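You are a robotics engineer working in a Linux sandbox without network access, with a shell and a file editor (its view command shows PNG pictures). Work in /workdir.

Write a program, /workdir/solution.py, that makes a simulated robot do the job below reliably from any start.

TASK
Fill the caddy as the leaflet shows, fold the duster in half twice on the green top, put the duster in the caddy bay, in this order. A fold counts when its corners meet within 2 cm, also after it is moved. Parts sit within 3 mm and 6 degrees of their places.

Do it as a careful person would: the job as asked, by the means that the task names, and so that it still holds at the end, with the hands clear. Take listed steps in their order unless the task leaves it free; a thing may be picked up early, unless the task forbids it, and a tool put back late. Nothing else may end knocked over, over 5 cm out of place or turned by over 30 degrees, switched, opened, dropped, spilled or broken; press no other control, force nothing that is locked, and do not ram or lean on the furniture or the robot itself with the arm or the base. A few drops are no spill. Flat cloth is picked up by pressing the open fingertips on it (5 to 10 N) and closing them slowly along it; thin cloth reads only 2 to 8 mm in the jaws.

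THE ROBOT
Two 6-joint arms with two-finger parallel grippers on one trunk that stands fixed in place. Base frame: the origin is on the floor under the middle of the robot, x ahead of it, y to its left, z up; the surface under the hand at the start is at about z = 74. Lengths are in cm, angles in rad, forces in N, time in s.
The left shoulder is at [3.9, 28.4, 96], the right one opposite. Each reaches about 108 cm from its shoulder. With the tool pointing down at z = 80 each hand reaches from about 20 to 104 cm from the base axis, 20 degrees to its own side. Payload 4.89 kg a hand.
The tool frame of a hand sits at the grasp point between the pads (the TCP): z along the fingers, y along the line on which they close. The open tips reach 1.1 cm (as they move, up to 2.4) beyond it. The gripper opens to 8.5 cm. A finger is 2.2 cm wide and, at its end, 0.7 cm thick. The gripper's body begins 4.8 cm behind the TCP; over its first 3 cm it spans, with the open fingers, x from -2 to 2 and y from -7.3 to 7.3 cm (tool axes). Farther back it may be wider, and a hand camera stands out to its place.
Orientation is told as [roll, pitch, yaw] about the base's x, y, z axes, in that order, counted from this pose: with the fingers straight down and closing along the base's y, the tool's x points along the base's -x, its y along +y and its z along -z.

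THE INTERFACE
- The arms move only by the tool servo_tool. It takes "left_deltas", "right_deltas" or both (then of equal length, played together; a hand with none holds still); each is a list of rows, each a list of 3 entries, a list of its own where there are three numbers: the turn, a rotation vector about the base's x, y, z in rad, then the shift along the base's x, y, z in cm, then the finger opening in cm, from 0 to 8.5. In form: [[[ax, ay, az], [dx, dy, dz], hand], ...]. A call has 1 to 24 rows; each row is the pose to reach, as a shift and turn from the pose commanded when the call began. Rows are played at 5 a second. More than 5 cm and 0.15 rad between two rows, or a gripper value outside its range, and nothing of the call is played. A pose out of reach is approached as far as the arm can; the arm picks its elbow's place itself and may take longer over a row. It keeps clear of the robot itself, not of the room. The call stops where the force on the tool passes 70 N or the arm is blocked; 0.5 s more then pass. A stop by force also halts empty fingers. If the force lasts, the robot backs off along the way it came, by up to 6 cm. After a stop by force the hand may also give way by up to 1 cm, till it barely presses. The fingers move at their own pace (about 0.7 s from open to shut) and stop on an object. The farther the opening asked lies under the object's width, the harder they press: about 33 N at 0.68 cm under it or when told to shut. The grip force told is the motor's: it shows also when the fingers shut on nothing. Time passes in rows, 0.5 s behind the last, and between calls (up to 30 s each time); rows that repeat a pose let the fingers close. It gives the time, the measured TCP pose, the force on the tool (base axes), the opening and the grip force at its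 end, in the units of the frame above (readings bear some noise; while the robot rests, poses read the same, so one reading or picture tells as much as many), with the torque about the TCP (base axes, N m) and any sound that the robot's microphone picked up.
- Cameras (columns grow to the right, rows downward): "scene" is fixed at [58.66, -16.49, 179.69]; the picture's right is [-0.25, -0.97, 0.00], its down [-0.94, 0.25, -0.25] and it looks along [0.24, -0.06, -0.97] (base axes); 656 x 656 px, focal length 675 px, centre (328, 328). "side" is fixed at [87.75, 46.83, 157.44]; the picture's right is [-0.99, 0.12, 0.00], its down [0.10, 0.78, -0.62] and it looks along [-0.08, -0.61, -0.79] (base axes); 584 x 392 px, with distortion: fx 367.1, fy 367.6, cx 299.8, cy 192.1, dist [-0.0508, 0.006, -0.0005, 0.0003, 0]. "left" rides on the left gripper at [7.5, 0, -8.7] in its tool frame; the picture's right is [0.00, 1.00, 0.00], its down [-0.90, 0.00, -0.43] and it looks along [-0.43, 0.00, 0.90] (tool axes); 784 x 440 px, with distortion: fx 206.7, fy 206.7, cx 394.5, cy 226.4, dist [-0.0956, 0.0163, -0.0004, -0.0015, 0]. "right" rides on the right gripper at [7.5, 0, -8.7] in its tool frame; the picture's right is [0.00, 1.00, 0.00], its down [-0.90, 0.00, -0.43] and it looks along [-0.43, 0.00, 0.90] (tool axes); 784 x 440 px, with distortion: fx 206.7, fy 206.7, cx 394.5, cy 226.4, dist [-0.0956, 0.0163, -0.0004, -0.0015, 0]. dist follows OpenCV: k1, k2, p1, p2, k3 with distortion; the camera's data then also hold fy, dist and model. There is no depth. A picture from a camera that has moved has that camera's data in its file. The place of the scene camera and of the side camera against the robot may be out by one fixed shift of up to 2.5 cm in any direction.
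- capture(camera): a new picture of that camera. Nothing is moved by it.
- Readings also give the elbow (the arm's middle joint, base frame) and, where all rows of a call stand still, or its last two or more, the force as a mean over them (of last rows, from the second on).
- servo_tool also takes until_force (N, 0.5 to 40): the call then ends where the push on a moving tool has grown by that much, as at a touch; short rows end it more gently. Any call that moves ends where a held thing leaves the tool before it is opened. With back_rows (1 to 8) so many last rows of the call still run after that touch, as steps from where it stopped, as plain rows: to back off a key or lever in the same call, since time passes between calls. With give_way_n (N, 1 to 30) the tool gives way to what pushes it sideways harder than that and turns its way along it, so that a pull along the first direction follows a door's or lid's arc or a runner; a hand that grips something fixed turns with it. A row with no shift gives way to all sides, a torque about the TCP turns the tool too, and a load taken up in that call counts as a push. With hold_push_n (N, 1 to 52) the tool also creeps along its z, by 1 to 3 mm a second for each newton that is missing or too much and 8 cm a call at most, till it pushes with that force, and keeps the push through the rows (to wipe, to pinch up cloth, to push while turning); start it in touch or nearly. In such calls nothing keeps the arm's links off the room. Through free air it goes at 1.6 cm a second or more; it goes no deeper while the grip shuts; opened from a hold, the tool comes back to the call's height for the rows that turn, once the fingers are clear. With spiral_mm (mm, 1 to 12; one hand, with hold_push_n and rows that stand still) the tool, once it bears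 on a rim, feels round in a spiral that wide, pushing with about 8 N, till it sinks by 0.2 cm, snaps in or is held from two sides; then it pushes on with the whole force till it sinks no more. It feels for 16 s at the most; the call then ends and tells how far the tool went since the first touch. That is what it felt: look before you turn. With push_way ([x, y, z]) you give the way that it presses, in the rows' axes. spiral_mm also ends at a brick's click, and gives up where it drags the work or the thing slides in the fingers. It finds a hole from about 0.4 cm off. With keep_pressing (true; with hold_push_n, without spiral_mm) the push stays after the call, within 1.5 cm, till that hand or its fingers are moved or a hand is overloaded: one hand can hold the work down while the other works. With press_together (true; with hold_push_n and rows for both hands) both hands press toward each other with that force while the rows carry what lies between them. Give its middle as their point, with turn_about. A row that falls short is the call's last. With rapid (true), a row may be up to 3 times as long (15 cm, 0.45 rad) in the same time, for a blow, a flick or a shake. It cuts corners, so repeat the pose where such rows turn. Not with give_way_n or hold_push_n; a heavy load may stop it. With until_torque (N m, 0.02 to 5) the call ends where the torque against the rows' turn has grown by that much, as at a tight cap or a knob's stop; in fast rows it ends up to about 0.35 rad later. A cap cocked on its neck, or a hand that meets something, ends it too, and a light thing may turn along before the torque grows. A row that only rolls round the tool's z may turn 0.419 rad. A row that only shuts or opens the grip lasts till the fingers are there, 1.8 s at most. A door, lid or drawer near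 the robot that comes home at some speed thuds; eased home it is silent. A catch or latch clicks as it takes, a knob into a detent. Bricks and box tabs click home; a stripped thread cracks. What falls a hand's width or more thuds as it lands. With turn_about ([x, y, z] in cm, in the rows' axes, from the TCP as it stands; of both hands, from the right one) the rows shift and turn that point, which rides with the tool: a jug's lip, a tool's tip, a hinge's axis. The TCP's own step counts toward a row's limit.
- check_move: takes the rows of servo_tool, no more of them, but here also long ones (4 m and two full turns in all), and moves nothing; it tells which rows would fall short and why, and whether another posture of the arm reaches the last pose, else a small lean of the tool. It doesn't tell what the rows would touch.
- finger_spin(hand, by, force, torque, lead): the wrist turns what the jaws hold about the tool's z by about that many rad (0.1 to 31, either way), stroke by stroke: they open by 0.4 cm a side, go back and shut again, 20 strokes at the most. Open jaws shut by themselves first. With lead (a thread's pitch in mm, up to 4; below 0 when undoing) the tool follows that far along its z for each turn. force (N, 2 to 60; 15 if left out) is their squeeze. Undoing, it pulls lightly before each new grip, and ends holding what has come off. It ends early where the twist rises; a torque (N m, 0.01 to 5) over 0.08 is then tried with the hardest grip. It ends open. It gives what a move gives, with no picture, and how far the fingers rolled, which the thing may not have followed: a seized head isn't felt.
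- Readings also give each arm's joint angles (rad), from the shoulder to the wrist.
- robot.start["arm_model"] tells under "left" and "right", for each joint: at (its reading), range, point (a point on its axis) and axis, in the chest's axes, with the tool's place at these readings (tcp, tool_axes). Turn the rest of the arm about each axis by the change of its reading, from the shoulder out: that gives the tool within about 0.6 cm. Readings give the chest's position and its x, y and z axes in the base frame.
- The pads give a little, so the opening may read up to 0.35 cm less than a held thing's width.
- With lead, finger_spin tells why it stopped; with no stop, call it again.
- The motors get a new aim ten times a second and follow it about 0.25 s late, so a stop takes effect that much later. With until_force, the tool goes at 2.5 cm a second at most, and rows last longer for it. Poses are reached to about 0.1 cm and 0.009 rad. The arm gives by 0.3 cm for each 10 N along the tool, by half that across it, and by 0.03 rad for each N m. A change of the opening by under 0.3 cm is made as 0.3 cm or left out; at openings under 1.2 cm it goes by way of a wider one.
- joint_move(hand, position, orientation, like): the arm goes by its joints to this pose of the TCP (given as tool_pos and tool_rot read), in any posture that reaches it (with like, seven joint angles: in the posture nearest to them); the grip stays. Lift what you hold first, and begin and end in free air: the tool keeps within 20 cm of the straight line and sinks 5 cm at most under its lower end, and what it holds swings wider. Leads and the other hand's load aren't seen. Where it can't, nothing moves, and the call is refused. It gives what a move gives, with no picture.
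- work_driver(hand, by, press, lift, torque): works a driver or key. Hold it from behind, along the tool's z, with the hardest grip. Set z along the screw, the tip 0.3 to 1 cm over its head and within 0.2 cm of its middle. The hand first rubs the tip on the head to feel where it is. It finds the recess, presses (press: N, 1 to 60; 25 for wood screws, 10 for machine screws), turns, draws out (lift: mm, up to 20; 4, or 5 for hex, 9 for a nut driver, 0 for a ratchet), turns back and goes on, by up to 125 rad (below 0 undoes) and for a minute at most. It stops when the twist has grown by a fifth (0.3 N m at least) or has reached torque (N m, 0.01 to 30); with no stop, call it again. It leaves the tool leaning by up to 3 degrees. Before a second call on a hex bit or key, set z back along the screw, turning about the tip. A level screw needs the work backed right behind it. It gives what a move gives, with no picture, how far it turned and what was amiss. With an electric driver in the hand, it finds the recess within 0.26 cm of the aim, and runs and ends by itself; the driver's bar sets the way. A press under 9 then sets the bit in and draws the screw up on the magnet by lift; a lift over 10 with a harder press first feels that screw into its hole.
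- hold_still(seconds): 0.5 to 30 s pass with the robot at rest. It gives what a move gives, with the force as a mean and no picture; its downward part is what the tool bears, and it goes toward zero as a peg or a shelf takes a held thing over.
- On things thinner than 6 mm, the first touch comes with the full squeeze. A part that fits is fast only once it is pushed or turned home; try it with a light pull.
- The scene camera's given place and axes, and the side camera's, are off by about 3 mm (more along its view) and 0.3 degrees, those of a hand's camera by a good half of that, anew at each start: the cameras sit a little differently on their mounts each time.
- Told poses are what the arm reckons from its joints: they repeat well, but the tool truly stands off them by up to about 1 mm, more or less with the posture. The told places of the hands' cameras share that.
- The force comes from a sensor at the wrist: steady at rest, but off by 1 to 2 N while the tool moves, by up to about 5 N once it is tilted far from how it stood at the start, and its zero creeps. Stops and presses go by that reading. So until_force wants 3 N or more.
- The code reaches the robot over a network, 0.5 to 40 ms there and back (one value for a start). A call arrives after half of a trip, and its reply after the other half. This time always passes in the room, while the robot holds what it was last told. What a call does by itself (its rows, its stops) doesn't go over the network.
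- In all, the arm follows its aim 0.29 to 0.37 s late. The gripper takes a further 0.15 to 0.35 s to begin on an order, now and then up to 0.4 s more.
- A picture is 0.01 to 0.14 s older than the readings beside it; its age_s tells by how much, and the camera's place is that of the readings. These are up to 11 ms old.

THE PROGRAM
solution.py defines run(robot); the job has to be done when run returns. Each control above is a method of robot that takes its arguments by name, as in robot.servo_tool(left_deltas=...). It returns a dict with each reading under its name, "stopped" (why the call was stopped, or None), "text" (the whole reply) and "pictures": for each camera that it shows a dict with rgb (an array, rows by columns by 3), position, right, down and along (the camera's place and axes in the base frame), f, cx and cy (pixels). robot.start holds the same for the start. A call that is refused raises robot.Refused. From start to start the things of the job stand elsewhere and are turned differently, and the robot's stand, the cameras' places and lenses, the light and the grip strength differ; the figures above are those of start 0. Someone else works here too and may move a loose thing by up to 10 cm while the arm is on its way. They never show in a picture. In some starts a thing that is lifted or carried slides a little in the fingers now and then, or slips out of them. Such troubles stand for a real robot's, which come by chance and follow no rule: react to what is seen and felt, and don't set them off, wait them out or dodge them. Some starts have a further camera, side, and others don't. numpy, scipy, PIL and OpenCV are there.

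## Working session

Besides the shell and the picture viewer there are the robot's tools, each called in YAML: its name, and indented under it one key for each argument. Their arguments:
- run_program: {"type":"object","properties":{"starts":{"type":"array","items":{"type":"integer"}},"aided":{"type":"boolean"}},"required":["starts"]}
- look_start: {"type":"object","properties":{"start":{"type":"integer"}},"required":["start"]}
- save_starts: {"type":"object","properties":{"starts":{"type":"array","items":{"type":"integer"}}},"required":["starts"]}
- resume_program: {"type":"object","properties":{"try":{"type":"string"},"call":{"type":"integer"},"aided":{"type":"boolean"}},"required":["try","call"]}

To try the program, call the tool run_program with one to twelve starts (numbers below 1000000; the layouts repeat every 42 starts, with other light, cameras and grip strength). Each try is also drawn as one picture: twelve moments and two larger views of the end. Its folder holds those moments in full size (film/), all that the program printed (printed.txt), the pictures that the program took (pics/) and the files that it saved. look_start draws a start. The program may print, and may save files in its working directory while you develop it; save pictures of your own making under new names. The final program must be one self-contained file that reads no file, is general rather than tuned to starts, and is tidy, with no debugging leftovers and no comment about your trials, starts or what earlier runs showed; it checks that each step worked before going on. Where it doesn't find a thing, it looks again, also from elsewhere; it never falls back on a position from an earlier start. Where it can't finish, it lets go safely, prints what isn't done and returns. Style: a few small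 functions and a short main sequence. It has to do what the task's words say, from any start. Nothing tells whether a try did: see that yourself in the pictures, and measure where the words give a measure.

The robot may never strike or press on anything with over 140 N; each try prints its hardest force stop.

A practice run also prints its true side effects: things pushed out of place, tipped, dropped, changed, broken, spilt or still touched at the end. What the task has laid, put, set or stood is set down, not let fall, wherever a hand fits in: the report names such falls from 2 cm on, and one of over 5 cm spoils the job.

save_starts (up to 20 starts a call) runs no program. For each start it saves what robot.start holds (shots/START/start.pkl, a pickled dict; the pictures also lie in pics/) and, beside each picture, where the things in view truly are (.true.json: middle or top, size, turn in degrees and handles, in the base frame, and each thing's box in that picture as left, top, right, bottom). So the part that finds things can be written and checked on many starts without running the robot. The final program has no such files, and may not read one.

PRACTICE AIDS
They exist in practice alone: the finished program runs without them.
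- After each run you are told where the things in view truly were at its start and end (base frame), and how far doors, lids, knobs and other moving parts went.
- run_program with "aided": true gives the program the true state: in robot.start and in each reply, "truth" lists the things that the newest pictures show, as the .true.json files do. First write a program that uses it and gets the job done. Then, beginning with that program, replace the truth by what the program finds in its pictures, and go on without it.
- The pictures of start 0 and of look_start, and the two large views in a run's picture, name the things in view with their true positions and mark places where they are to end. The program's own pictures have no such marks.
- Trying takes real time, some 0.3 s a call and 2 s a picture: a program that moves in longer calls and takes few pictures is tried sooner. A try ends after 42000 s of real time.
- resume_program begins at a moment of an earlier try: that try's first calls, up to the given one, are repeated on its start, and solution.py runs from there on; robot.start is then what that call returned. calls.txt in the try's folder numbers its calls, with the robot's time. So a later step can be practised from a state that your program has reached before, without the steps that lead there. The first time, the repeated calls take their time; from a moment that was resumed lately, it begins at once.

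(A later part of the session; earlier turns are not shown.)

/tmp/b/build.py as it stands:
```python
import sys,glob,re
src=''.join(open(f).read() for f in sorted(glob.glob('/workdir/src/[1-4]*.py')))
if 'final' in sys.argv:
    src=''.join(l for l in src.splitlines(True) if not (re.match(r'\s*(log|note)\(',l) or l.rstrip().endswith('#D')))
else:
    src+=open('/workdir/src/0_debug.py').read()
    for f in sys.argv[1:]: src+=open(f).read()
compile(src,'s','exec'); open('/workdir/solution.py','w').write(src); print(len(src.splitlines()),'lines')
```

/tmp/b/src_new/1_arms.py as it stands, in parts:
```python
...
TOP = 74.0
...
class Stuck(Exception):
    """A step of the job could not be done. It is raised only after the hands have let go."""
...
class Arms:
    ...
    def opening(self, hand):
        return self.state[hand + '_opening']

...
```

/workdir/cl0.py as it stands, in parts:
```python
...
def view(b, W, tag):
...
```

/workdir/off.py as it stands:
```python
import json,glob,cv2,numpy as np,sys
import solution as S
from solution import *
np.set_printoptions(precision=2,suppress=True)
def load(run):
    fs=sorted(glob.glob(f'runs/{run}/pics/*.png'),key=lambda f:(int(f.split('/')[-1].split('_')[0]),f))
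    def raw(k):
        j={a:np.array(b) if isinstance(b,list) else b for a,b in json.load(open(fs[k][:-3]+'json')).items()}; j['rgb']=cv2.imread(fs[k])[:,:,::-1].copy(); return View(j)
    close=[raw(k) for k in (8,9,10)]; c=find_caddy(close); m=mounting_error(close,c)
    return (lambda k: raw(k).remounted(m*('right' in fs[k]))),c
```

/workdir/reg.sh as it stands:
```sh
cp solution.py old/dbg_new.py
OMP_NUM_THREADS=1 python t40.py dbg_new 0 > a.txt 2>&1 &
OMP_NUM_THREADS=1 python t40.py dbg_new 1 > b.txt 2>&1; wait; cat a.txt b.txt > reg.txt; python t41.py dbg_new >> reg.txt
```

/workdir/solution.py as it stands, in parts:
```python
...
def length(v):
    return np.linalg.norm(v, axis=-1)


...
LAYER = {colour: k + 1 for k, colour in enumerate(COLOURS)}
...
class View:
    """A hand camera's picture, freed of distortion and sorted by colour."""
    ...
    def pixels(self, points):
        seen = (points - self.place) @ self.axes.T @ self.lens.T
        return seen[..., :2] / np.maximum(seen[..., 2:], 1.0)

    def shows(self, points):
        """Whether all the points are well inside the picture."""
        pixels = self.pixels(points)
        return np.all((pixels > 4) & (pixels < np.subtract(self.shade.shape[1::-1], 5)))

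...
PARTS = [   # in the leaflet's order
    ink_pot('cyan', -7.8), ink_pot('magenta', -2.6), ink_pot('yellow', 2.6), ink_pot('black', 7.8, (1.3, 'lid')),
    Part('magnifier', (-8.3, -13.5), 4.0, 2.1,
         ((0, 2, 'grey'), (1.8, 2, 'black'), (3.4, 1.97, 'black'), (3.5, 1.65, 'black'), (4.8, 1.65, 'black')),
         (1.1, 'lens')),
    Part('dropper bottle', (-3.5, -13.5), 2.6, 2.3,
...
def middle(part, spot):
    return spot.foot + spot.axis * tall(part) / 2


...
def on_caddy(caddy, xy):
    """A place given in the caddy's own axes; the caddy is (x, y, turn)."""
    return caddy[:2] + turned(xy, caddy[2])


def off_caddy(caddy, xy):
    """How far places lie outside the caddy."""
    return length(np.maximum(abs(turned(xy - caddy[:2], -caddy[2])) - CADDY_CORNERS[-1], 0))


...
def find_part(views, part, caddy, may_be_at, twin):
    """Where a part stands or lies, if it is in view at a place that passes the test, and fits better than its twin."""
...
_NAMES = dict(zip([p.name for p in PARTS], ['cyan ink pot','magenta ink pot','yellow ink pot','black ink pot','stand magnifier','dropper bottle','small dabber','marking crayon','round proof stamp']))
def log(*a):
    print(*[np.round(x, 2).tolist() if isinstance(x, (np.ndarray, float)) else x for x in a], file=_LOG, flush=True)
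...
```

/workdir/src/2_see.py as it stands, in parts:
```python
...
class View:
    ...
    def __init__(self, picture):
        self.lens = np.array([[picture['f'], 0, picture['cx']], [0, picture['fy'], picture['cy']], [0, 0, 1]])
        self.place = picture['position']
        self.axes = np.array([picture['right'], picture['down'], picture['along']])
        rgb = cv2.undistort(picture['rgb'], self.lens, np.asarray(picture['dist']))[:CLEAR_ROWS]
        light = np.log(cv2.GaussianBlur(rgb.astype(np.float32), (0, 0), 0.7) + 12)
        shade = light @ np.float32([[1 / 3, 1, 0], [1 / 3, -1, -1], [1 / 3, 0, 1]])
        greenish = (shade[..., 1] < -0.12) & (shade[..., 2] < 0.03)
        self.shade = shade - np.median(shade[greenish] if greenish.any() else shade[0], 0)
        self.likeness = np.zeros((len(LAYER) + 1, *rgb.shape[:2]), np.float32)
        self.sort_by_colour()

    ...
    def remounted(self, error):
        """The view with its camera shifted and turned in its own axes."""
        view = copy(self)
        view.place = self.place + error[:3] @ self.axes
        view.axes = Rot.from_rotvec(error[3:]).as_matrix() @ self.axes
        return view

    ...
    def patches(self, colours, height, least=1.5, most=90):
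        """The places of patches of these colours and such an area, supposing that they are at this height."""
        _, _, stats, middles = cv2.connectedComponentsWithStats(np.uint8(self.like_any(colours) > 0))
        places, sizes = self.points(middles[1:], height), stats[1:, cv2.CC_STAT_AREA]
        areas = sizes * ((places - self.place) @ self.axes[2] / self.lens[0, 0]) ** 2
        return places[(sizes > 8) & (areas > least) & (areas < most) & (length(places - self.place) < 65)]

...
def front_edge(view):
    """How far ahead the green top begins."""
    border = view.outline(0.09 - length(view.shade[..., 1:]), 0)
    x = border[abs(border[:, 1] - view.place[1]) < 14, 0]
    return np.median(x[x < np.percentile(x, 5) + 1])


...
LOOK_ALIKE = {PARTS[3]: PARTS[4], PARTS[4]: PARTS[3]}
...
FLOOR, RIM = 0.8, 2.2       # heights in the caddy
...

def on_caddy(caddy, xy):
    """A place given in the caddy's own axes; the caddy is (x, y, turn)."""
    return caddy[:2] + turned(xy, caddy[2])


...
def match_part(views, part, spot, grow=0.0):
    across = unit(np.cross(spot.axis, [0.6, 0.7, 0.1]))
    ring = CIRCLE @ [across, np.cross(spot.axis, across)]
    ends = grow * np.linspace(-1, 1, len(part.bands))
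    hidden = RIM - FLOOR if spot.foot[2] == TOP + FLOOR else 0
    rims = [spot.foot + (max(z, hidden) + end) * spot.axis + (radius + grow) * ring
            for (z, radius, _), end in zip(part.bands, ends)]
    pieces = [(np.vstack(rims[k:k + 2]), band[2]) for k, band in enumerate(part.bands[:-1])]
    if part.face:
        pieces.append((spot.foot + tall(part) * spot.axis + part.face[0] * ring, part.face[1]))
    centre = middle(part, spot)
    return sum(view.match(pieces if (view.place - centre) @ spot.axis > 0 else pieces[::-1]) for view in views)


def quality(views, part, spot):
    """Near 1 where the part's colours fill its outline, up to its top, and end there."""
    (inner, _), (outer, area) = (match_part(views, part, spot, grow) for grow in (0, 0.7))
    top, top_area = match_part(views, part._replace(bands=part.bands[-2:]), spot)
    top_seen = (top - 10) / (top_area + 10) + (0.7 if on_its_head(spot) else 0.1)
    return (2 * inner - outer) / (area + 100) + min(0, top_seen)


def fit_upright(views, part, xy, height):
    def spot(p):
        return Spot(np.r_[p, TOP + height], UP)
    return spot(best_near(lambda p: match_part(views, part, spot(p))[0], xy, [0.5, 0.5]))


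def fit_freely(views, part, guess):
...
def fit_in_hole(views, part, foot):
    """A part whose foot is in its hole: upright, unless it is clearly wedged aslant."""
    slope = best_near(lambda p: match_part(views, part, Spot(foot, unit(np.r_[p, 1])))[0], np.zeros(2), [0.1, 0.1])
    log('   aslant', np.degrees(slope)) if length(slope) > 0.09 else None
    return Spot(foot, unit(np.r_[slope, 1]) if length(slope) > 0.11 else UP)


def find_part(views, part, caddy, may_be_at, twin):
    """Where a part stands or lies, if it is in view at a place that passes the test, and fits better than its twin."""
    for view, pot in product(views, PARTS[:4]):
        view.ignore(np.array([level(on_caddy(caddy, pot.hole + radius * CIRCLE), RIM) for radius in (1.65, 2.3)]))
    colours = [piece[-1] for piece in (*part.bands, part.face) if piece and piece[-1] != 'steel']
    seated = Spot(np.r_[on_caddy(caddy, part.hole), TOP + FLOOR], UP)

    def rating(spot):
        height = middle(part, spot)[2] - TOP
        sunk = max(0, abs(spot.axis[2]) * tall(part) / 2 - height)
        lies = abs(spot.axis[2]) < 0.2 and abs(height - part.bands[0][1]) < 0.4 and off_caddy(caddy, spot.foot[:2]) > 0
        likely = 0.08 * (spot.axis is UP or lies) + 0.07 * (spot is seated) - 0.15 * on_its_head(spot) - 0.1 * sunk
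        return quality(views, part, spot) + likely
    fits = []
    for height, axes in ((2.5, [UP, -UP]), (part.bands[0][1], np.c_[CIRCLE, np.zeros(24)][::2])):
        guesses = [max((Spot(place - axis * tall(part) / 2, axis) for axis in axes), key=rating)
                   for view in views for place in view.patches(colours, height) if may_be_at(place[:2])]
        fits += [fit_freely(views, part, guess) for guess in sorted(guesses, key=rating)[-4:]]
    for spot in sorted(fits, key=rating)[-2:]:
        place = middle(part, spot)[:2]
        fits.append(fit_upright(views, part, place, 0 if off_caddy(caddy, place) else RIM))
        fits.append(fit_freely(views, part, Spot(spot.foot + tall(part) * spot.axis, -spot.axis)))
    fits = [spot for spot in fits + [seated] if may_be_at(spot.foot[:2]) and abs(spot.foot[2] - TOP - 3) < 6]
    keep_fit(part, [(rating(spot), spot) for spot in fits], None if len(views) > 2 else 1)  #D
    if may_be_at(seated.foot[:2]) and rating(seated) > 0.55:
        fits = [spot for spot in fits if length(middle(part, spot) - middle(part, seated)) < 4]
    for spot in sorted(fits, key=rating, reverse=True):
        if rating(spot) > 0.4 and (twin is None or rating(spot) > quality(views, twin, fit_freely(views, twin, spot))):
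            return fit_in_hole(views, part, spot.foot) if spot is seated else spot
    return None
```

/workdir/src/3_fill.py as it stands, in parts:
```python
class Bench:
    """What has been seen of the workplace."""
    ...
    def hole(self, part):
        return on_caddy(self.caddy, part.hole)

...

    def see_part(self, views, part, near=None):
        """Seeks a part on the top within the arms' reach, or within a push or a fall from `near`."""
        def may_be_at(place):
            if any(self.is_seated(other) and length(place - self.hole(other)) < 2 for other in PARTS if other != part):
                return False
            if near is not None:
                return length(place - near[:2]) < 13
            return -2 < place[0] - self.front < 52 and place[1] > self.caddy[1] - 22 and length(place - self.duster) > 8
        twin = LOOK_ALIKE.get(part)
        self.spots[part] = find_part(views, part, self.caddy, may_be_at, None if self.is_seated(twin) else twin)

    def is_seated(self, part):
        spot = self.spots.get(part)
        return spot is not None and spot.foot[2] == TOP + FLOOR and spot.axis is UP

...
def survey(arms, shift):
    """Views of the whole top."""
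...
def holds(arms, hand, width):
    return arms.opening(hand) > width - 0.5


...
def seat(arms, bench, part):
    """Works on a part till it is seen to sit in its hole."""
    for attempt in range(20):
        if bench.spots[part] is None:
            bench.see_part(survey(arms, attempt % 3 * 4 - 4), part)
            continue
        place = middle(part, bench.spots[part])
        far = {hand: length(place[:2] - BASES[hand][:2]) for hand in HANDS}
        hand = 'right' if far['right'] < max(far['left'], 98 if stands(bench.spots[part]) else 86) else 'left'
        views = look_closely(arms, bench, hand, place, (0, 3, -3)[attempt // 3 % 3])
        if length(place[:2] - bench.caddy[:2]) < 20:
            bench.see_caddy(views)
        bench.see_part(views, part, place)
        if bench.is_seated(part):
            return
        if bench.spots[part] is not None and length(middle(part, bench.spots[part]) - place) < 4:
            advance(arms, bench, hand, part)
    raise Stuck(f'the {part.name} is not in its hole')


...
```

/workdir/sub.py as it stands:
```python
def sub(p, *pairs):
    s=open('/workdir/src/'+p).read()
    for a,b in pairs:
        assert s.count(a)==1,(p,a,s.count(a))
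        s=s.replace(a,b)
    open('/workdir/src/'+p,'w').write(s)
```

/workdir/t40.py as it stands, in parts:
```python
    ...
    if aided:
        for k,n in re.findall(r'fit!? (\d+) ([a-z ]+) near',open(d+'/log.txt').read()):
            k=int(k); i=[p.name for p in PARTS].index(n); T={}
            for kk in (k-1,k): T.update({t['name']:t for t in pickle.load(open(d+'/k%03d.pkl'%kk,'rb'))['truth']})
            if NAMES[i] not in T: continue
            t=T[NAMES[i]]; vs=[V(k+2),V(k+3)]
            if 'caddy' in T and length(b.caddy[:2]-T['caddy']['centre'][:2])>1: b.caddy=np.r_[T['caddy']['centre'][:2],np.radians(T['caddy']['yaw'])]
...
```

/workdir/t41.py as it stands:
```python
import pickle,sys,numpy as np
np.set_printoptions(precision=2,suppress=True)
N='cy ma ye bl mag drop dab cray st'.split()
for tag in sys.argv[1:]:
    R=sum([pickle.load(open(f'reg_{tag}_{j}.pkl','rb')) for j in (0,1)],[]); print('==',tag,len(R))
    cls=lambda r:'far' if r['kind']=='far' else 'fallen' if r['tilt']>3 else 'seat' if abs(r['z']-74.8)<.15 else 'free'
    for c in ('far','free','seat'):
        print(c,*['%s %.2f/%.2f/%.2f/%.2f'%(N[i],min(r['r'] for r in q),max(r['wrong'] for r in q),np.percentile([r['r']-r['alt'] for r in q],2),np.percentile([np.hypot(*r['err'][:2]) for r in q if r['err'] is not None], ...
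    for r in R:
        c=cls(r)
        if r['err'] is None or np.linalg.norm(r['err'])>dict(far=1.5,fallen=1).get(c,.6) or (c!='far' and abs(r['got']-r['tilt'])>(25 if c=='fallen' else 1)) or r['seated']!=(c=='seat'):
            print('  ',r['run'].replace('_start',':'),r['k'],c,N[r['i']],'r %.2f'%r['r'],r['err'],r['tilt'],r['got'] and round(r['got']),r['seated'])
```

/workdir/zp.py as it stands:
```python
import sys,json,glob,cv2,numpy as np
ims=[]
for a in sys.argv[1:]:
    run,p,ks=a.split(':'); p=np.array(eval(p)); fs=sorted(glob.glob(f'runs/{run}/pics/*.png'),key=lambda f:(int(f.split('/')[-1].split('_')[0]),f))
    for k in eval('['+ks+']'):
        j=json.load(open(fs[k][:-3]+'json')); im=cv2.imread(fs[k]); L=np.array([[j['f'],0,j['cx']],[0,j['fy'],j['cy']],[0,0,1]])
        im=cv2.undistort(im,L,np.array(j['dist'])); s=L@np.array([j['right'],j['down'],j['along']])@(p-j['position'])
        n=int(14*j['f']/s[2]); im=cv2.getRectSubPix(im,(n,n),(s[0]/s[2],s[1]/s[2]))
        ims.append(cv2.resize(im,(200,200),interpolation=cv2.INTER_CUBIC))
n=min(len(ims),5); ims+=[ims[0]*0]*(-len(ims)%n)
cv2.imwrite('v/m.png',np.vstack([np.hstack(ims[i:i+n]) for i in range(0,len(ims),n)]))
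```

```bash
cd /workdir; ls runs/064_start37/pics/*.png | wc -l; python - <<'E'
import pickle,numpy as np
from off import *
import solution as S
R=sum([pickle.load(open(f'reg_dbg_new_{j}.pkl','rb')) for j in (0,1)],[])
print('fallen',[(r['i'],float(round(r['r'],2))) for r in sorted((r for r in R if r['tilt']>3),key=lambda r:r['r'])][:14])
print('near wrong',[(r['run'],r['k'],r['i'],float(round(r['wrong'],2))) for r in R if r['kind']=='near' and r['wrong']>.45 and r['i']!=3 and '37' not in r['run']])
args=[]
for r in R:
    if r['kind']=='far' and (r['wrong']>r['r']-.17 or r['r']<.6) and r['i']!=3:
        V,c=load(r['run']); vs=[V(k) for k in range(4,8)]; p=PARTS[r['i']]
        if c is None: continue
        find_part(vs,p,c,lambda q:49<q[0]<108 and q[1]>c[1]-22,None)
        seen=[]
        for q,sp in sorted(S._T['rated'],key=lambda p:-p[0]):
            m=middle(p,sp)
            if q>.4 and all(length(m-s)>3 for s in seen) and len(seen)<2:
                seen.append(m); k=4+int(np.argmin([length(v.place-m)+100*(not v.shows(m)) for v in vs])); args.append('%s:%.1f,%.1f,%.1f:%d'%(r['run'],*m,k)); print(r['run'],p.name,'%.2f'%q,m.round(),sp.axis.round(1))
import os; os.system('python zp.py '+' '.join(args[:15]))
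E
```

```text
152
fallen [(5, 0.0), (4, 0.66), (3, 0.66), (0, 0.68), (0, 0.74), (3, 0.75), (0, 0.75), (0, 0.75), (6, 0.76), (0, 0.76), (0, 0.77), (6, 0.77), (0, 0.77), (2, 0.78)]
near wrong [('062_start1', 53, 6, 0.5), ('061_start28', 41, 5, 0.83), ('062_start45', 45, 6, 0.45), ('054_start22', 33, 4, 0.66)]
044_start18 stamp 0.82 [ 99. -13.  76.] [0. 0. 1.]
044_start18 stamp 0.72 [ 98. -13.  79.] [ 0.8  0.1 -0.6]
048_start20 dabber 0.67 [ 64. -12.  77.] [0. 0. 1.]
048_start20 dabber 0.65 [ 61. -32.  78.] [ 0.3 -0.1  0.9]
054_start15 dabber 0.73 [ 86. -19.  77.] [0. 0. 1.]
054_start15 dabber 0.60 [ 75. -39.  79.] [0. 0. 1.]
054_start6 dabber 0.65 [69. 14. 77.] [0. 0. 1.]
054_start6 dabber 0.51 [ 76. -19.  76.] [-0.1 -0.   1. ]
063_start30 dabber 0.69 [84.  5. 77.] [0. 0. 1.]
063_start30 dabber 0.54 [ 66. -53.  78.] [ 0.2 -0.2  1. ]
063_start34 dabber 0.73 [ 90. -29.  77.] [0. 0. 1.]
063_start34 dabber 0.61 [ 71. -34.  77.] [ 0.1 -0.1  1. ]
064_start32 dropper bottle 0.59 [ 65. -13.  78.] [0. 0. 1.]
064_start32 dabber 0.72 [ 82. -15.  77.] [0. 0. 1.]
064_start32 dabber 0.63 [ 61. -65.  77.] [0.3 0.1 0.9]
065_start118 dabber 0.74 [ 89. -29.  77.] [0. 0. 1.]
065_start118 dabber 0.60 [ 71. -34.  77.] [ 0.1 -0.1  1. ]
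065_start127 dropper bottle 0.56 [ 71. -23.  78.] [0. 0. 1.]
044_start8 dabber 0.70 [ 87. -11.  77.] [0. 0. 1.]
044_start8 dabber 0.60 [ 69. -53.  78.] [ 0.2 -0.2  1. ]
048_start27 dabber 0.72 [91.  5. 77.] [0. 0. 1.]
048_start27 dabber 0.57 [ 62. -37.  78.] [ 0.3 -0.   0.9]
054_start4 dabber 0.76 [ 95. -28.  77.] [0. 0. 1.]
054_start4 dabber 0.68 [ 72. -31.  78.] [ 0.1 -0.2  1. ]
062_start47 dabber 0.73 [91. -4. 77.] [0. 0. 1.]
062_start47 dabber 0.62 [ 77. -37.  80.] [-0.1  0.   1. ]
062_start55 dabber 0.79 [80. -6. 77.] [0. 0. 1.]
062_start55 dabber 0.64 [ 62. -53.  78.] [ 0.3 -0.2  0.9]
063_start33 dabber 0.68 [92. 19. 77.] [0. 0. 1.]
063_start33 dabber 0.54 [ 58. -36.  78.] [ 0.5 -0.3  0.9]
063_start41 dabber 0.68 [ 90. -11.  77.] [0. 0. 1.]
063_start41 dabber 0.56 [ 63. -38.  78.] [0.3 0.  1. ]
064_start37 dabber 0.71 [ 83. -33.  77.] [0. 0. 1.]
064_start37 dabber 0.67 [ 60. -54.  78.] [ 0.4 -0.2  0.9]
065_start116 dabber 0.75 [ 83. -15.  77.] [0. 0. 1.]
065_start116 dabber 0.65 [ 61. -65.  77.] [0.3 0.2 0.9]
065_start121 dabber 0.70 [ 83. -33.  77.] [0. 0. 1.]
065_start121 dabber 0.66 [ 59. -54.  77.] [ 0.4 -0.1  0.9]
065_start128 cyan ink pot 0.48 [ 71. -30.  76.] [0. 0. 1.]
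065_start128 dabber 0.64 [ 94. -28.  76.] [-0.2  0.1  1. ]
065_start128 dabber 0.51 [ 70. -45.  77.] [0.1 0.1 1. ]
065_start134 dabber 0.71 [ 87. -11.  77.] [0. 0. 1.]
065_start134 dabber 0.58 [ 69. -53.  78.] [ 0.2 -0.2  1. ]
```

```bash
cd /workdir; cat > t42.py <<'E'
# phantoms: best rating of the next part in close views where it is not
import json,glob,pickle,sys,cv2,re,numpy as np
import solution as S
from solution import *
np.set_printoptions(precision=2,suppress=True)
R=[]
for d in sorted(glob.glob('runs/06[124]*')+glob.glob('runs/054*'))[int(sys.argv[1])::2]:
    L=open(d+'/log.txt').read(); K=lambda k:pickle.load(open(d+'/k%03d.pkl'%k,'rb'))
    for k,n,z in re.findall(r'fit!? (\d+) ([a-z ]+) near \S+ \[\S+ \S+ (74.[80])\]',L.split('FILLED')[0]):
        k=int(k); i=[p.name for p in PARTS].index(n)+(z=='74.8'); ds=K(k-1),K(k)
        T={t['name']:t for kk in (2,3,4,k-1,k) for t in K(kk)['truth']}; t=T['caddy']
        if i==9 or S._NAMES[PARTS[i].name] not in T: continue
        c=np.r_[t['centre'][:2],np.radians(t['yaw'])]; vs=[View(x['pic']) for x in ds]; p=PARTS[i]; true=np.array(T[S._NAMES[p.name]]['centre'][:2]); at=(vs[0].place+vs[1].place)[:2]/2+[4,0]
        s=find_part(vs,p,c,lambda q:length(q-at)<13 and length(q-true)>5 and all(length(q-on_caddy(c,o.hole))>2 for o in PARTS[:i]),PARTS[4] if i==3 else None)
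        r,sp=max(S._T['rated'],key=lambda q:q[0],default=(-1,None))
        if s is not None: print('%s:%.1f,%.1f,%.1f:%d'%(d[5:],*middle(p,s),k+3),p.name,'%.2f'%r,s.axis.round(1),'on' if off_caddy(c,s.foot[:2])==0 else '',flush=True)
E
(OMP_NUM_THREADS=1 python t42.py 0 > a.txt 2>&1 &); OMP_NUM_THREADS=1 python t42.py 1 > b.txt 2>&1; while pgrep -f "t42.py 0$" >/dev/null; do sleep 3; done; cat a.txt b.txt | sort -k2 | cut -c1-90 | head -40
```

```text
054_start12:89.2,-13.7,74.4:29 black ink pot 0.46 [0.9 0.3 0.2] 
062_start49:70.0,-11.4,75.4:41 black ink pot 0.48 [ 1.   0.1 -0.2] 
062_start1:93.3,-3.2,74.9:41 black ink pot 0.49 [-0.9  0.3 -0.2] 
061_start1:92.9,-3.2,75.3:37 black ink pot 0.52 [ 1.  -0.2  0.2] 
061_start17:74.1,-26.9,75.9:37 black ink pot 0.52 [-0.9 -0.5 -0. ] 
064_start37:68.7,-28.9,75.4:35 black ink pot 0.53 [1.  0.  0.2] 
054_start22:80.2,-4.6,75.5:29 black ink pot 0.57 [1.  0.3 0.1] 
062_start49:61.9,-32.3,75.3:54 dabber 0.48 [-0.3 -1.  -0. ] on
054_start15:63.6,-45.6,74.8:32 magnifier 0.40 [-0.6  0.7  0.3] on
062_start53:63.7,-35.1,74.5:32 magnifier 0.40 [-0.7  0.8 -0. ] on
061_start23:78.7,-72.8,75.1:32 magnifier 0.40 [-0.9  0.4 -0.1] on
054_start9:72.7,-33.4,74.6:32 magnifier 0.42 [-0.6  0.7  0.3] on
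062_start65:78.1,-73.7,74.4:64 magnifier 0.43 [-0.1  1.   0. ] on
```

```bash
cd /workdir; grep -B2 -h "   grip " runs/05[4-9]*/log.txt runs/06*/log.txt | awk '/fit/{n=$3" "$4} /   grip /{print n,$2}' | tr '\n' ';'; python - <<'E'
from sub import sub
sub('2_see.py',
('''def find_part(views, part, caddy, may_be_at, twin):
    """Where a part stands or lies, if it is in view at a place that passes the test, and fits better than its twin."""
''','''def rated_fits(views, part, caddy, may_be_at):
    """How a part may stand or lie at places that pass the test: pairs of a rating and a spot, the best first."""
'''),
('''if may_be_at(spot.foot[:2]) and abs(''','''if may_be_at(middle(part, spot)[:2]) and abs('''),
('''    for spot in sorted(fits, key=rating, reverse=True):
        if rating(spot) > 0.4 and (twin is None or rating(spot) > quality(views, twin, fit_freely(views, twin, spot))):
            return fit_in_hole(views, part, spot.foot) if spot is seated else spot
    return None
''','''    return [(rating(spot), spot) for spot in sorted(fits, key=rating, reverse=True)]


def find_part(views, part, caddy, may_be_at, twin, needed):
    """The part's best spot, of those with the needed rating that its twin doesn't fit better. None if there is none."""
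    rivals = rated_fits(views, twin, caddy, may_be_at) if twin else []
    for rating, spot in rated_fits(views, part, caddy, may_be_at):
        beaten = any(other > rating and length(middle(twin, rival) - middle(part, spot)) < 3 for other, rival in rivals)
        if rating > needed and not beaten:
            return fit_in_hole(views, part, spot.foot) if in_hole(spot) else spot
    return None
'''),
('''def on_caddy(''','''def in_hole(spot):
    return spot.foot[2] == TOP + FLOOR


def on_caddy('''),
("RIM - FLOOR if spot.foot[2] == TOP + FLOOR else 0","RIM - FLOOR if in_hole(spot) else 0"))
sub('3_fill.py',
('''    def see_part(self, views, part, near=None):
        """Seeks a part on the top within the arms' reach, or within a push or a fall from `near`."""
        def may_be_at(place):
            if any(self.is_seated(other) and length(place - self.hole(other)) < 2 for other in PARTS if other != part):
                return False
''','''    def see_part(self, views, part, near=None, but=()):
        """Seeks a part within a push or a fall from `near`, or else on the whole top `but` for some places."""
        filled = [self.hole(other) for other in PARTS if other != part and self.is_seated(other)]

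        def may_be_at(place):
            if any(length(place - hole) < 2 for hole in filled) or any(length(place - empty) < 4 for empty in but):
                return False
'''),
('''        twin = LOOK_ALIKE.get(part)
        self.spots[part] = find_part(views, part, self.caddy, may_be_at, None if self.is_seated(twin) else twin)
''','''        twin = None if self.is_seated(LOOK_ALIKE.get(part)) else LOOK_ALIKE.get(part)
        self.spots[part] = find_part(views, part, self.caddy, may_be_at, twin, 0.35 if near is None else 0.52)
'''),
("spot is not None and spot.foot[2] == TOP + FLOOR and","spot is not None and in_hole(spot) and"),
('''    for attempt in range(20):
        if bench.spots[part] is None:
            bench.see_part(survey(arms, attempt % 3 * 4 - 4), part)
            continue
''','''    in_vain = []
    for attempt in range(24):
        if bench.spots[part] is None:
            bench.see_part(survey(arms, attempt % 3 * 4 - 4), part, but=in_vain)
            in_vain = in_vain if bench.spots[part] else []
            continue
'''),
('''        if bench.spots[part] is not None and length(middle''','''        if bench.spots[part] is None:
            in_vain.append(place[:2])
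        elif length(middle'''))
E
python build.py; sed -i 's/PARTS\[4\] if i==3 else None)/PARTS[4] if i==3 else None,0.42)/' t42.py
python - <<'E'
s=open('/workdir/t40.py').read()
s=s.replace("vs=[V(k+2),V(k+3)]","vs=[View(x['pic']).remounted(m*(x['hand']=='right')) for kk in (k-1,k) for x in [pickle.load(open(d+'/k%03d.pkl'%kk,'rb'))]]")
open('/workdir/t40.py','w').write(s)
E
(OMP_NUM_THREADS=1 python t42.py 0 > a.txt 2>&1 &); OMP_NUM_THREADS=1 python t42.py 1 > b.txt 2>&1; while pgrep -f "t42.py 0$" >/dev/null; do sleep 3; done; cat a.txt b.txt | sort -k2 | cut -c1-90 | head -40;  (bash reg.sh >/dev/null 2>&1 &)
```

```text
magenta ink 2.48;black ink 2.53;stamp near 1.83;stamp near 1.79;magenta ink 2.49;stamp near 1.79;black ink 2.52;dropper bottle 1.89;dropper bottle 1.92;1269 lines
054_start4:77.7,-30.5,78.9:44 dabber 0.47 [ 0.2 -0.2  0.9] on
062_start49:61.9,-32.3,75.3:54 dabber 0.48 [-0.3 -1.  -0. ] on
```

```bash
cd /workdir; cat > t44.py <<'E'
from off import *
import solution as S
for run,ks,i,near in (('065_start121',(41,42),3,(66,-65)),('065_start121',(43,44,45,46),3,None),('065_start121',(47,48),3,(68,-28)),('065_start121',(49,50),3,(58,-12)),('065_start121',(51,52),3,(58,-12)),('065_start127',(37,38),4,(95,1)),('065_start127',(39,40,41,42),4,None),('065_start127',(43,44),4,(68,-64)),('065_start123',(4,5,6,7),2,None),('061_start28',(43,44),5,None)):
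    V,c=load(run); vs=[V(k) for k in ks]
    s=find_part(vs,PARTS[i],c,lambda p:(near is None or length(p-near)<13) and all(length(p-on_caddy(c,o.hole))>2 for o in PARTS[:i]),PARTS[4] if i==3 else None,.52)
    print(run,ks,s and np.r_[s.foot,s.axis].round(1),[(float(round(r,2)),*np.r_[middle(PARTS[i],sp)].round().tolist()) for r,sp in sorted(S._T['rated'],key=lambda p:-p[0])[:12 if i==5 else 1]])
E
python t44.py; while pgrep -f "bash reg.sh$" >/dev/null && [ $SECONDS -lt 560 ]; do sleep 3; done
```

```text
065_start121 (41, 42) [ 65.7 -64.4  74.8   0.    0.    1. ] [(0.7, 66.0, -64.0, 77.0)]
065_start121 (43, 44, 45, 46) [ 65.7 -64.4  74.8   0.    0.    1. ] [(0.65, 66.0, -64.0, 77.0)]
065_start121 (47, 48) None [(0.73, 68.0, -29.0, 76.0)]
065_start121 (49, 50) None [(0.41, 59.0, -12.0, 75.0)]
065_start121 (51, 52) None [(0.78, 58.0, -12.0, 76.0)]
065_start127 (37, 38) None []
065_start127 (39, 40, 41, 42) None [(0.38, 113.0, -63.0, 76.0)]
065_start127 (43, 44) None []
065_start123 (4, 5, 6, 7) [67.5 -1.9 74.   0.   0.   1. ] [(0.91, 68.0, -2.0, 76.0)]
061_start28 (43, 44) [ 96.5 -28.9  74.    0.    0.    1. ] [(1.29, 97.0, -29.0, 78.0), (1.29, 97.0, -29.0, 78.0), (1.22, 96.0, -29.0, 78.0), (1.22, 96.0, -29.0, 78.0), (0.83, 99.0, -29.0, 79.0), (0.59, 97.0, -29.0, 78.0), (0.55, 100.0, -29.0, 78.0), (0.39, 97.0, -29.0, 78.0), (-0.13, 77.0, -39.0, 78.0), (-0.22, 99.0, -30.0, 73.0), (-0.68, 99.0, -29.0, 79.0), (-0.9, 100.0, -32.0, 81.0)]
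```

```bash
cd /workdir; while pgrep -f "bash reg.sh$" >/dev/null; do sleep 3; done; cut -c1-300 reg.txt
```

```text
Still running in the background as job /tmp/bash_jobs.1000/0367c05187fb (pid 12086).
```

```bash
cd /workdir; pkill -f "bash reg.sh"; pkill -f t40.py; python - <<'E'
from sub import sub
sub('2_see.py',
('''    colours = [piece[-1] for piece in (*part.bands, part.face) if piece and piece[-1] != 'steel']
''','''    colours = sorted({piece[-1] for piece in (*part.bands, part.face) if piece} - {'steel'})
    palettes = sorted({tuple(colours), *zip(colours)})      # together and singly, as one may run into the leaflet
'''),
('''                   for view in views for place in view.patches(colours, height) if may_be_at(place[:2])]
        fits += [fit_freely(views, part, guess) for guess in sorted(guesses, key=rating)[-4:]]
''','''                   for view, palette in product(views, palettes)
                   for place in view.patches(palette, height) if may_be_at(place[:2])]
        fits += [fit_freely(views, part, guess) for guess in sorted(guesses, key=rating)[-4 * len(palettes):]]
'''))
sub('3_fill.py',("    return arms.opening(hand) > width - 0.5\n","    return abs(arms.opening(hand) - width) < 0.5\n"))
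E
python build.py; sed -i "s/,('061_start28',(43,44),5,None)//" t44.py; python t44.py | cut -c1-110; (bash reg.sh >/dev/null 2>&1 &); sleep 480
```

```text
1271 lines
065_start121 (41, 42) [ 65.7 -64.4  74.8   0.    0.    1. ] [(0.7, 66.0, -64.0, 77.0)]
065_start121 (43, 44, 45, 46) [ 65.7 -64.4  74.8   0.    0.    1. ] [(0.65, 66.0, -64.0, 77.0)]
065_start121 (47, 48) None [(0.73, 68.0, -29.0, 76.0)]
065_start121 (49, 50) None [(0.46, 59.0, -12.0, 75.0)]
065_start121 (51, 52) None [(0.78, 58.0, -12.0, 76.0)]
065_start127 (37, 38) [95.5  1.4 74.   0.   0.   1. ] [(0.95, 95.0, 1.0, 76.0)]
065_start127 (39, 40, 41, 42) [95.6  1.4 74.   0.   0.   1. ] [(0.93, 96.0, 1.0, 76.0)]
065_start127 (43, 44) None []
065_start123 (4, 5, 6, 7) [67.5 -1.9 74.   0.   0.   1. ] [(0.91, 68.0, -2.0, 76.0)]
```

```bash
cd /workdir; cat > t45.py <<'E'
import json,glob,cv2,numpy as np
import solution as S
from solution import *
np.set_printoptions(precision=2,suppress=True,linewidth=160)
R=[];E=[]
for d in sorted(glob.glob('shots/*')):
  for c in ('left','right'):
    f=f'{d}/pics/000_{c}.png'; j={a:np.array(b) if isinstance(b,list) else b for a,b in json.load(open(f[:-3]+'json')).items()}; j['rgb']=cv2.imread(f)[:,:,::-1].copy()
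    S.CLEAR_ROWS=440; v=View(j); rgb=cv2.undistort(j['rgb'],v.lens,j['dist'])
    g=length(v.shade[...,1:])<.03; top=np.median(rgb[g],0); noise=np.median(abs(v.shade[...,1]-cv2.blur(v.shade[...,1],(7,7)))[g])
    E.append([int(d[6:]),c=='right',top[1],np.log((top[0]+12)/(top[1]+12)),np.log((top[2]+12)/(top[1]+12)),noise*100])
    t=[t for t in json.load(open(f[:-3]+'true.json'))['things'] if t['name']=='duster']
    if not t or 'box' not in t[0]: continue
    u=v.pixels(np.array(t[0]['centre'])); m=np.zeros(g.shape,np.uint8); cv2.circle(m,tuple(map(int,u)),40,1,-1)
    m=cv2.erode(m&(v.shade[...,1]>.45),np.ones((5,5)))>0
    if m.sum()<500: continue
    s=v.shade[m]; ok=np.minimum(v.likeness[LAYER['orange']],6*(v.shade[...,1]-.57))[m]>0
    R.append([int(d[6:]),ok.mean(),*np.percentile(s[:,1],[2,98]),*np.percentile(s[:,2],[2,98]),np.percentile(rgb[m][:,0],95)])
R=np.array(R);E=np.array(E); print(len(R)); print(np.percentile(R[:,1:],[0,5,50,95,100],axis=0)); print(R[np.argsort(R[:,1])[:4]])
print(np.percentile(E[:,2:],[0,5,50,95,100],axis=0))
for k in range(2,6): o=np.argsort(E[:,k]); print(k,[('%d%s'%(e[0],'lr'[int(e[1])])) for e in E[np.r_[o[:3],o[-3:]]]])
E
python t45.py; while pgrep -f "bash reg.sh$" >/dev/null && [ $SECONDS -lt 560 ]; do sleep 3; done
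```

```text
198
[[  0.76   0.48   0.78  -0.64  -0.25 154.  ]
 [  0.85   0.52   0.79  -0.52  -0.15 170.85]
 [  0.97   0.59   0.82  -0.48  -0.07 201.67]
 [  1.     0.67   0.88  -0.45  -0.01 247.  ]
 [  1.     0.7    0.96  -0.43   0.01 255.  ]]
[[235.     0.76   0.51   0.78  -0.44  -0.   203.  ]
 [204.     0.8    0.54   0.8   -0.49  -0.04 227.  ]
 [208.     0.81   0.5    0.83  -0.51  -0.02 208.  ]
 [277.     0.81   0.52   0.79  -0.45  -0.   200.  ]]
[[102.    -0.43  -0.25   0.2 ]
 [116.    -0.27  -0.21   0.24]
 [134.5   -0.21  -0.16   0.35]
 [161.    -0.16  -0.11   0.53]
 [185.    -0.13  -0.04   0.61]]
2 ['228l', '201r', '233l', '240l', '245r', '252l']
3 ['205l', '263l', '265l', '258r', '224l', '272r']
4 ['224l', '272r', '210l', '236r', '246r', '205l']
5 ['217r', '219l', '200r', '220r', '248l', '205l']
```

```bash
cd /workdir; cut -c1-300 reg.txt; cat > t46.py <<'E'
import json,glob,cv2,numpy as np
np.set_printoptions(precision=3,suppress=True,linewidth=160)
fs=sorted(glob.glob('shots/*/pics/000_[lr]*.png'))+sorted(glob.glob('runs/06[35]*/pics/*_[lr]*.png'))[::5]; R=[]
for f in fs:
    rgb=cv2.imread(f)[:248,60:-60,::-1]; s=np.log(cv2.GaussianBlur(rgb.astype(np.float32),(0,0),0.7)+12)@np.float32([[1/3,1,0],[1/3,-1,-1],[1/3,0,1]])
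    a=(s[...,1]<-.12)&(s[...,2]<.03); b=(s[...,1]+s[...,2]<-.24)&(s[...,1]<-.04)&(s[...,2]<.08)
    A,B=np.median(s[a],0),np.median(s[b],0); R.append([B[1]+B[2],b.mean(),*(B-A)])
R=np.array(R); print(len(R)); print(np.percentile(R,[0,1,50,99,100],axis=0)); print([fs[k] for k in np.argsort(-abs(R[:,3]))[:3]])
ims=[cv2.resize(cv2.imread(f'shots/{s}/pics/000_{c}.png'),None,fx=.4,fy=.4,interpolation=cv2.INTER_AREA) for s,c in ((205,'left'),(272,'right'),(252,'left'),(228,'left'),(235,'left'),(245,'right'))]
cv2.imwrite('v/m.png',np.vstack([np.hstack(ims[:3]),np.hstack(ims[3:])]))
E
python t46.py; pgrep -f t40.py
```

```text
== dbg_new 1375
far | cy 0.48/0.55/0.02/0.35 | ma 0.78/0.41/0.00/0.41 | ye 0.82/0.56/0.02/0.28 | bl 0.77/0.71/0.01/0.39 | mag 0.84/0.56/0.02/0.30 | drop 0.56/0.35/0.00/0.42 | dab 0.60/0.68/0.00/0.53 | cray 0.67/0.41/0.00/0.54 | st 0.76/0.72/0.00/0.44
free | cy 0.88/-0.49/0.04/0.29 | ma 0.85/-0.29/0.06/0.20 | ye 0.91/-1.00/0.05/0.19 | bl 0.89/0.57/0.07/0.30 | mag 0.91/0.16/0.05/0.17 | drop 0.00/0.83/-0.11/0.49 | dab 0.81/0.50/0.06/0.18 | cray 0.88/-0.06/0.04/0.39 | st 0.89/0.39/0.06/0.19
seat | cy 0.68/-1.00/0.08/0.19 | ma 0.71/-1.00/0.10/0.20 | ye 0.66/-1.00/0.08/0.17 | bl 0.74/0.32/0.11/0.23 | mag 0.87/0.24/0.11/0.19 | drop 0.00/0.33/0.13/0.23 | dab 0.85/0.35/0.12/0.19 | cray 0.95/0.37/0.18/0.19 | st 0.96/0.37/0.13/0.31
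   054:12 4 far dab r 0.77 [-0.51 -0.19  1.55] 0 7 False
   054:22 33 fallen mag r 0.66 [-0.07 -1.93  3.67] 90 134 False
   062:47 4 far dab r 0.60 [-16.51 -35.07   0.8 ] 0 0.0 True
   062:65 52 fallen bl r 0.75 [ 1.51 -0.1   0.46] 90 103 False
   063:35 4 far cray r 0.75 [-0.6  -0.3   1.36] 0 13 False
   064:37 59 free drop r 0.44 [0.51 0.08 0.4 ] 0 154 False
   064:37 64 free drop r 0.00 None 0 None False
   064:37 66 free drop r 0.57 [-0.63 -0.14 -1.43] 0 33 False
   064:37 70 fallen drop r 0.00 None 90 None False
   064:37 82 free drop r 0.00 None 0 None False
   064:37 85 seat drop r 0.00 None 0 None False
688
[[-0.479  0.036 -0.014 -0.187 -0.098]
 [-0.433  0.12  -0.003 -0.001 -0.001]
 [-0.362  0.409  0.     0.    -0.   ]
 [-0.316  0.887  0.003  0.004  0.002]
 [-0.299  0.925  0.022  0.025  0.015]]
['runs/065_start118/pics/000_right.png', 'shots/272/pics/000_right.png', 'shots/258/pics/000_right.png']
12515
12516
```

View /workdir/v/m.png

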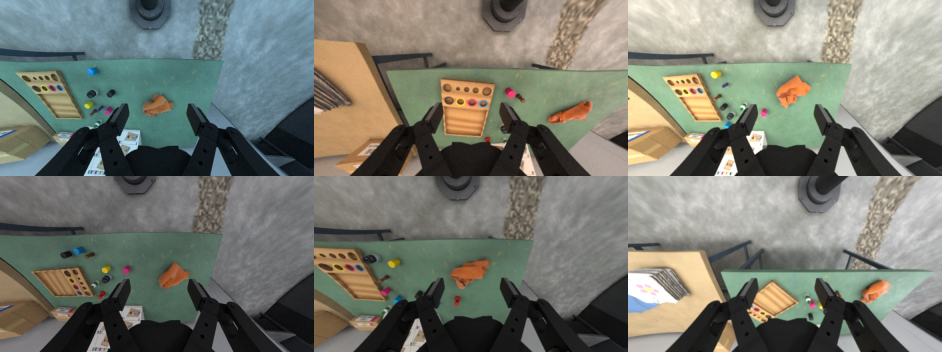

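```bash
cd /workdir; python - <<'E'
from sub import sub
sub('2_see.py',("greenish = (shade[..., 1] < -0.12) & (shade[..., 2] < 0.03)","greenish = (shade[..., 1] + shade[..., 2] < -0.24) & (shade[..., 1] < -0.04) & (shade[..., 2] < 0.08)"),
('''    x = border[abs(border[:, 1] - view.place[1]) < 14, 0]
''','''    if border is None:
        raise Stuck('the green top was not found')
    x = border[abs(border[:, 1] - view.place[1]) < 14, 0]
'''))
E
python build.py; while pgrep -f "bash reg.sh$" >/dev/null && [ $SECONDS -lt 570 ]; do sleep 3; done; pgrep -f t40.py || cut -c1-300 reg.txt
```

```text
1273 lines
12515
12516
```

```bash
cd /workdir; while pgrep -f "bash reg.sh$" >/dev/null && [ $SECONDS -lt 570 ]; do sleep 3; done; pgrep -f t40.py || cut -c1-300 reg.txt
```

```text
12515
12516
```

```bash
cd /workdir; while pgrep -f "bash reg.sh$" >/dev/null && [ $SECONDS -lt 570 ]; do sleep 3; done; pgrep -f t40.py || cut -c1-300 reg.txt
```

```text
12515
12516
```

```bash
cd /workdir; ps -o pid,etime,time,rss -p 12515,12516; cat > t47.py <<'E'
from off import *
import time
V,c=load('065_start127'); vs=[V(k) for k in range(4,8)]; b=Bench(); b.caddy=c; b.front=56; b.duster=np.array([79.6,20.6])
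for p in PARTS: t=time.process_time(); b.see_part(vs,p); print(p.name,round(time.process_time()-t,1),end='; ')
E
python t47.py; while pgrep -f "bash reg.sh$" >/dev/null && [ $SECONDS -lt 570 ]; do sleep 3; done; pgrep -f t40.py || cut -c1-300 reg.txt
```

```text
  PID     ELAPSED     TIME   RSS
12515       10:12 00:09:39 306608
12516       10:12 00:09:39 308988
cyan ink pot 0.4; magenta ink pot 0.4; yellow ink pot 0.6; black ink pot 6.6; magnifier 6.3; dropper bottle 3.2; dabber 1.2; crayon 0.2; stamp 1.0; 12515
12516
```

```bash
cd /workdir; for i in $(seq 185); do pgrep -f "bash reg.sh$" >/dev/null || break; sleep 3; done; pgrep -f t40.py || cut -c1-300 reg.txt
```

```text
12515
12516
```

```bash
cd /workdir; for i in $(seq 185); do pgrep -f "bash reg.sh$" >/dev/null || break; sleep 3; done; pgrep -f t40.py || cut -c1-300 reg.txt
```

```text
== dbg_new 1375
far | cy 0.48/0.55/0.02/0.35 | ma 0.78/0.41/0.00/0.41 | ye 0.82/0.56/0.02/0.28 | bl 0.77/0.73/0.01/0.36 | mag 0.84/0.57/0.02/0.30 | drop 0.56/0.35/0.00/0.44 | dab 0.60/0.68/0.00/0.53 | cray 0.67/0.41/0.00/0.54 | st 0.76/0.72/0.00/0.44
free | cy 0.88/-0.49/0.04/0.29 | ma 0.85/-0.29/0.06/0.20 | ye 0.91/-1.00/0.05/0.19 | bl 0.89/0.57/0.07/0.30 | mag 0.91/0.32/0.05/0.16 | drop 0.00/0.83/-0.41/0.42 | dab 0.81/0.50/0.06/0.18 | cray 0.88/-0.06/0.04/0.39 | st 0.89/0.39/0.06/0.19
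seat | cy 0.68/-1.00/0.08/0.19 | ma 0.71/-1.00/0.10/0.20 | ye 0.66/-1.00/0.08/0.17 | bl 0.74/0.37/0.11/0.23 | mag 0.87/0.29/0.10/0.19 | drop 0.00/0.33/0.13/0.23 | dab 0.85/0.35/0.12/0.19 | cray 0.95/0.37/0.18/0.19 | st 0.96/0.37/0.13/0.31
   054:12 4 far dab r 0.77 [-0.51 -0.19  1.55] 0 7 False
   054:22 33 fallen mag r 0.76 [-0.5  -0.12  2.14] 90 140 False
   062:47 4 far dab r 0.60 [-16.51 -35.07   0.8 ] 0 0.0 True
   062:65 52 fallen bl r 0.75 [ 1.51 -0.1   0.46] 90 103 False
   063:35 4 far cray r 0.75 [-0.6  -0.3   1.36] 0 13 False
   064:37 59 free drop r 0.00 None 0 None False
   064:37 64 free drop r 0.00 None 0 None False
   064:37 66 free drop r 0.57 [-0.63 -0.14 -1.43] 0 33 False
   064:37 70 fallen drop r 0.00 None 90 None False
   064:37 82 free drop r 0.00 None 0 None False
   064:37 85 seat drop r 0.00 None 0 None False
```

```bash
cd /workdir; grep -E "fit!? (59|64|66|70|7.|82|85) " runs/064_start37/log.txt | cut -c1-130; python - <<'E'
from off import *
import pickle,os,solution as S
V,c=load('064_start37'); a=[]
for k in (59,64,70,82,85):
    t=[t for kk in (k-1,k) for t in pickle.load(open('runs/064_start37/k%03d.pkl'%kk,'rb'))['truth'] if 'dropper' in t['name']][-1]; p=np.array(t['centre'])
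    s=rated_fits([V(k+2),V(k+3)],PARTS[5],c,lambda q:length(q-p[:2])<13); print(k,p,t['tilt'],s and (round(s[0][0],2),np.r_[s[0][1]]))
    a.append('064_start37:%.1f,%.1f,%.1f:%d'%(*p,k+3))
os.system('python zp.py '+' '.join(a))
E
```

```text
  fit 59 dropper bottle near 1.3 [57.73, -16.07, 74.0] True err [0.13, 0.03, 0.0] 0
  fit! 64 dropper bottle near 1.26 [99.23, -58.81, 76.2] True err [1.03, 0.29, 2.2] 0
  fit! 66 dropper bottle near 1.22 [99.71, -58.36, 76.2] True err [1.31, 0.14, 2.2] 0
  fit! 70 dropper bottle near 0 None None err None 90
  fit! 74 dropper bottle far 0.8 [82.56, -37.66, 75.81] [0.99, -0.1, -0.12] err [0.02, -0.01, 0.09] 90
  fit! 76 dropper bottle near 0.93 [82.58, -37.63, 75.51] [0.99, -0.11, -0.06] err [0.05, -0.0, -0.0] 90
  fit! 78 dropper bottle near 0.93 [54.87, -16.72, 75.58] [0.97, 0.25, -0.08] err [0.15, 0.05, -0.0] 90
  fit 82 dropper bottle near 1.29 [58.45, -15.89, 74.0] True err [0.15, 0.01, 0.0] 0
  fit 85 dropper bottle near 1.04 [59.19, -53.78, 74.8] True err [0.09, -0.08, 0.0] 0
59 [ 57.6 -16.1  77.5] 0 (np.float64(0.61), array([ 59.79, -15.65,  80.74,  -0.46,  -0.1 ,  -0.88]))
64 [ 98.2 -59.1  77.5] 0 (np.float64(0.37), array([100.6 , -58.44,  74.  ,   0.  ,   0.  ,   1.  ]))
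70 [ 86.  -38.   75.3] 90 []
82 [ 58.3 -15.9  77.5] 0 (np.float64(0.4), array([ 58.21, -16.04,  79.11,   0.07,   0.07,  -1.  ]))
85 [ 59.1 -53.7  78.3] 0 (np.float64(-0.03), array([ 59.02, -53.69,  74.8 ,   0.  ,   0.  ,   1.  ]))
```

```bash
cd /workdir; python - <<'E'
from off import *
import pickle,os,solution as S
V,c=load('064_start37'); print(c)
for k in (51,52,81,82):
    v=V(k+3); x=pickle.load(open('runs/064_start37/k%03d.pkl'%k,'rb')); w=View(x['pic']); p=PARTS[5]
    s=fit_upright([w],p,np.array([58.3,-15.9]),0)
    print(k,v.place,w.place,s.foot,quality([w],p,s), os.path.getmtime('runs/064_start37/k%03d.pkl'%k))
E
```

```text
[ 72.67 -56.55  -1.52]
51 [ 48.88 -10.88  96.96] [ 48.83 -10.91  97.02] [ 58.53 -16.02  74.  ] 1.081564804155132 1799014463.486996
52 [ 52.12 -24.53  96.93] [ 52.07 -24.56  96.99] [ 58.44 -15.83  74.  ] 1.0476229864905384 1799014466.3332396
81 [ 44.97 -11.83  96.93] [ 44.92 -11.86  96.99] [ 58.43 -15.99  74.  ] 0.32170322722968325 1799014717.7075505
82 [ 48.12 -25.4   96.97] [ 48.07 -25.43  97.03] [ 58.38 -15.84  74.  ] 0.23602232687711944 1799014720.3366628
```

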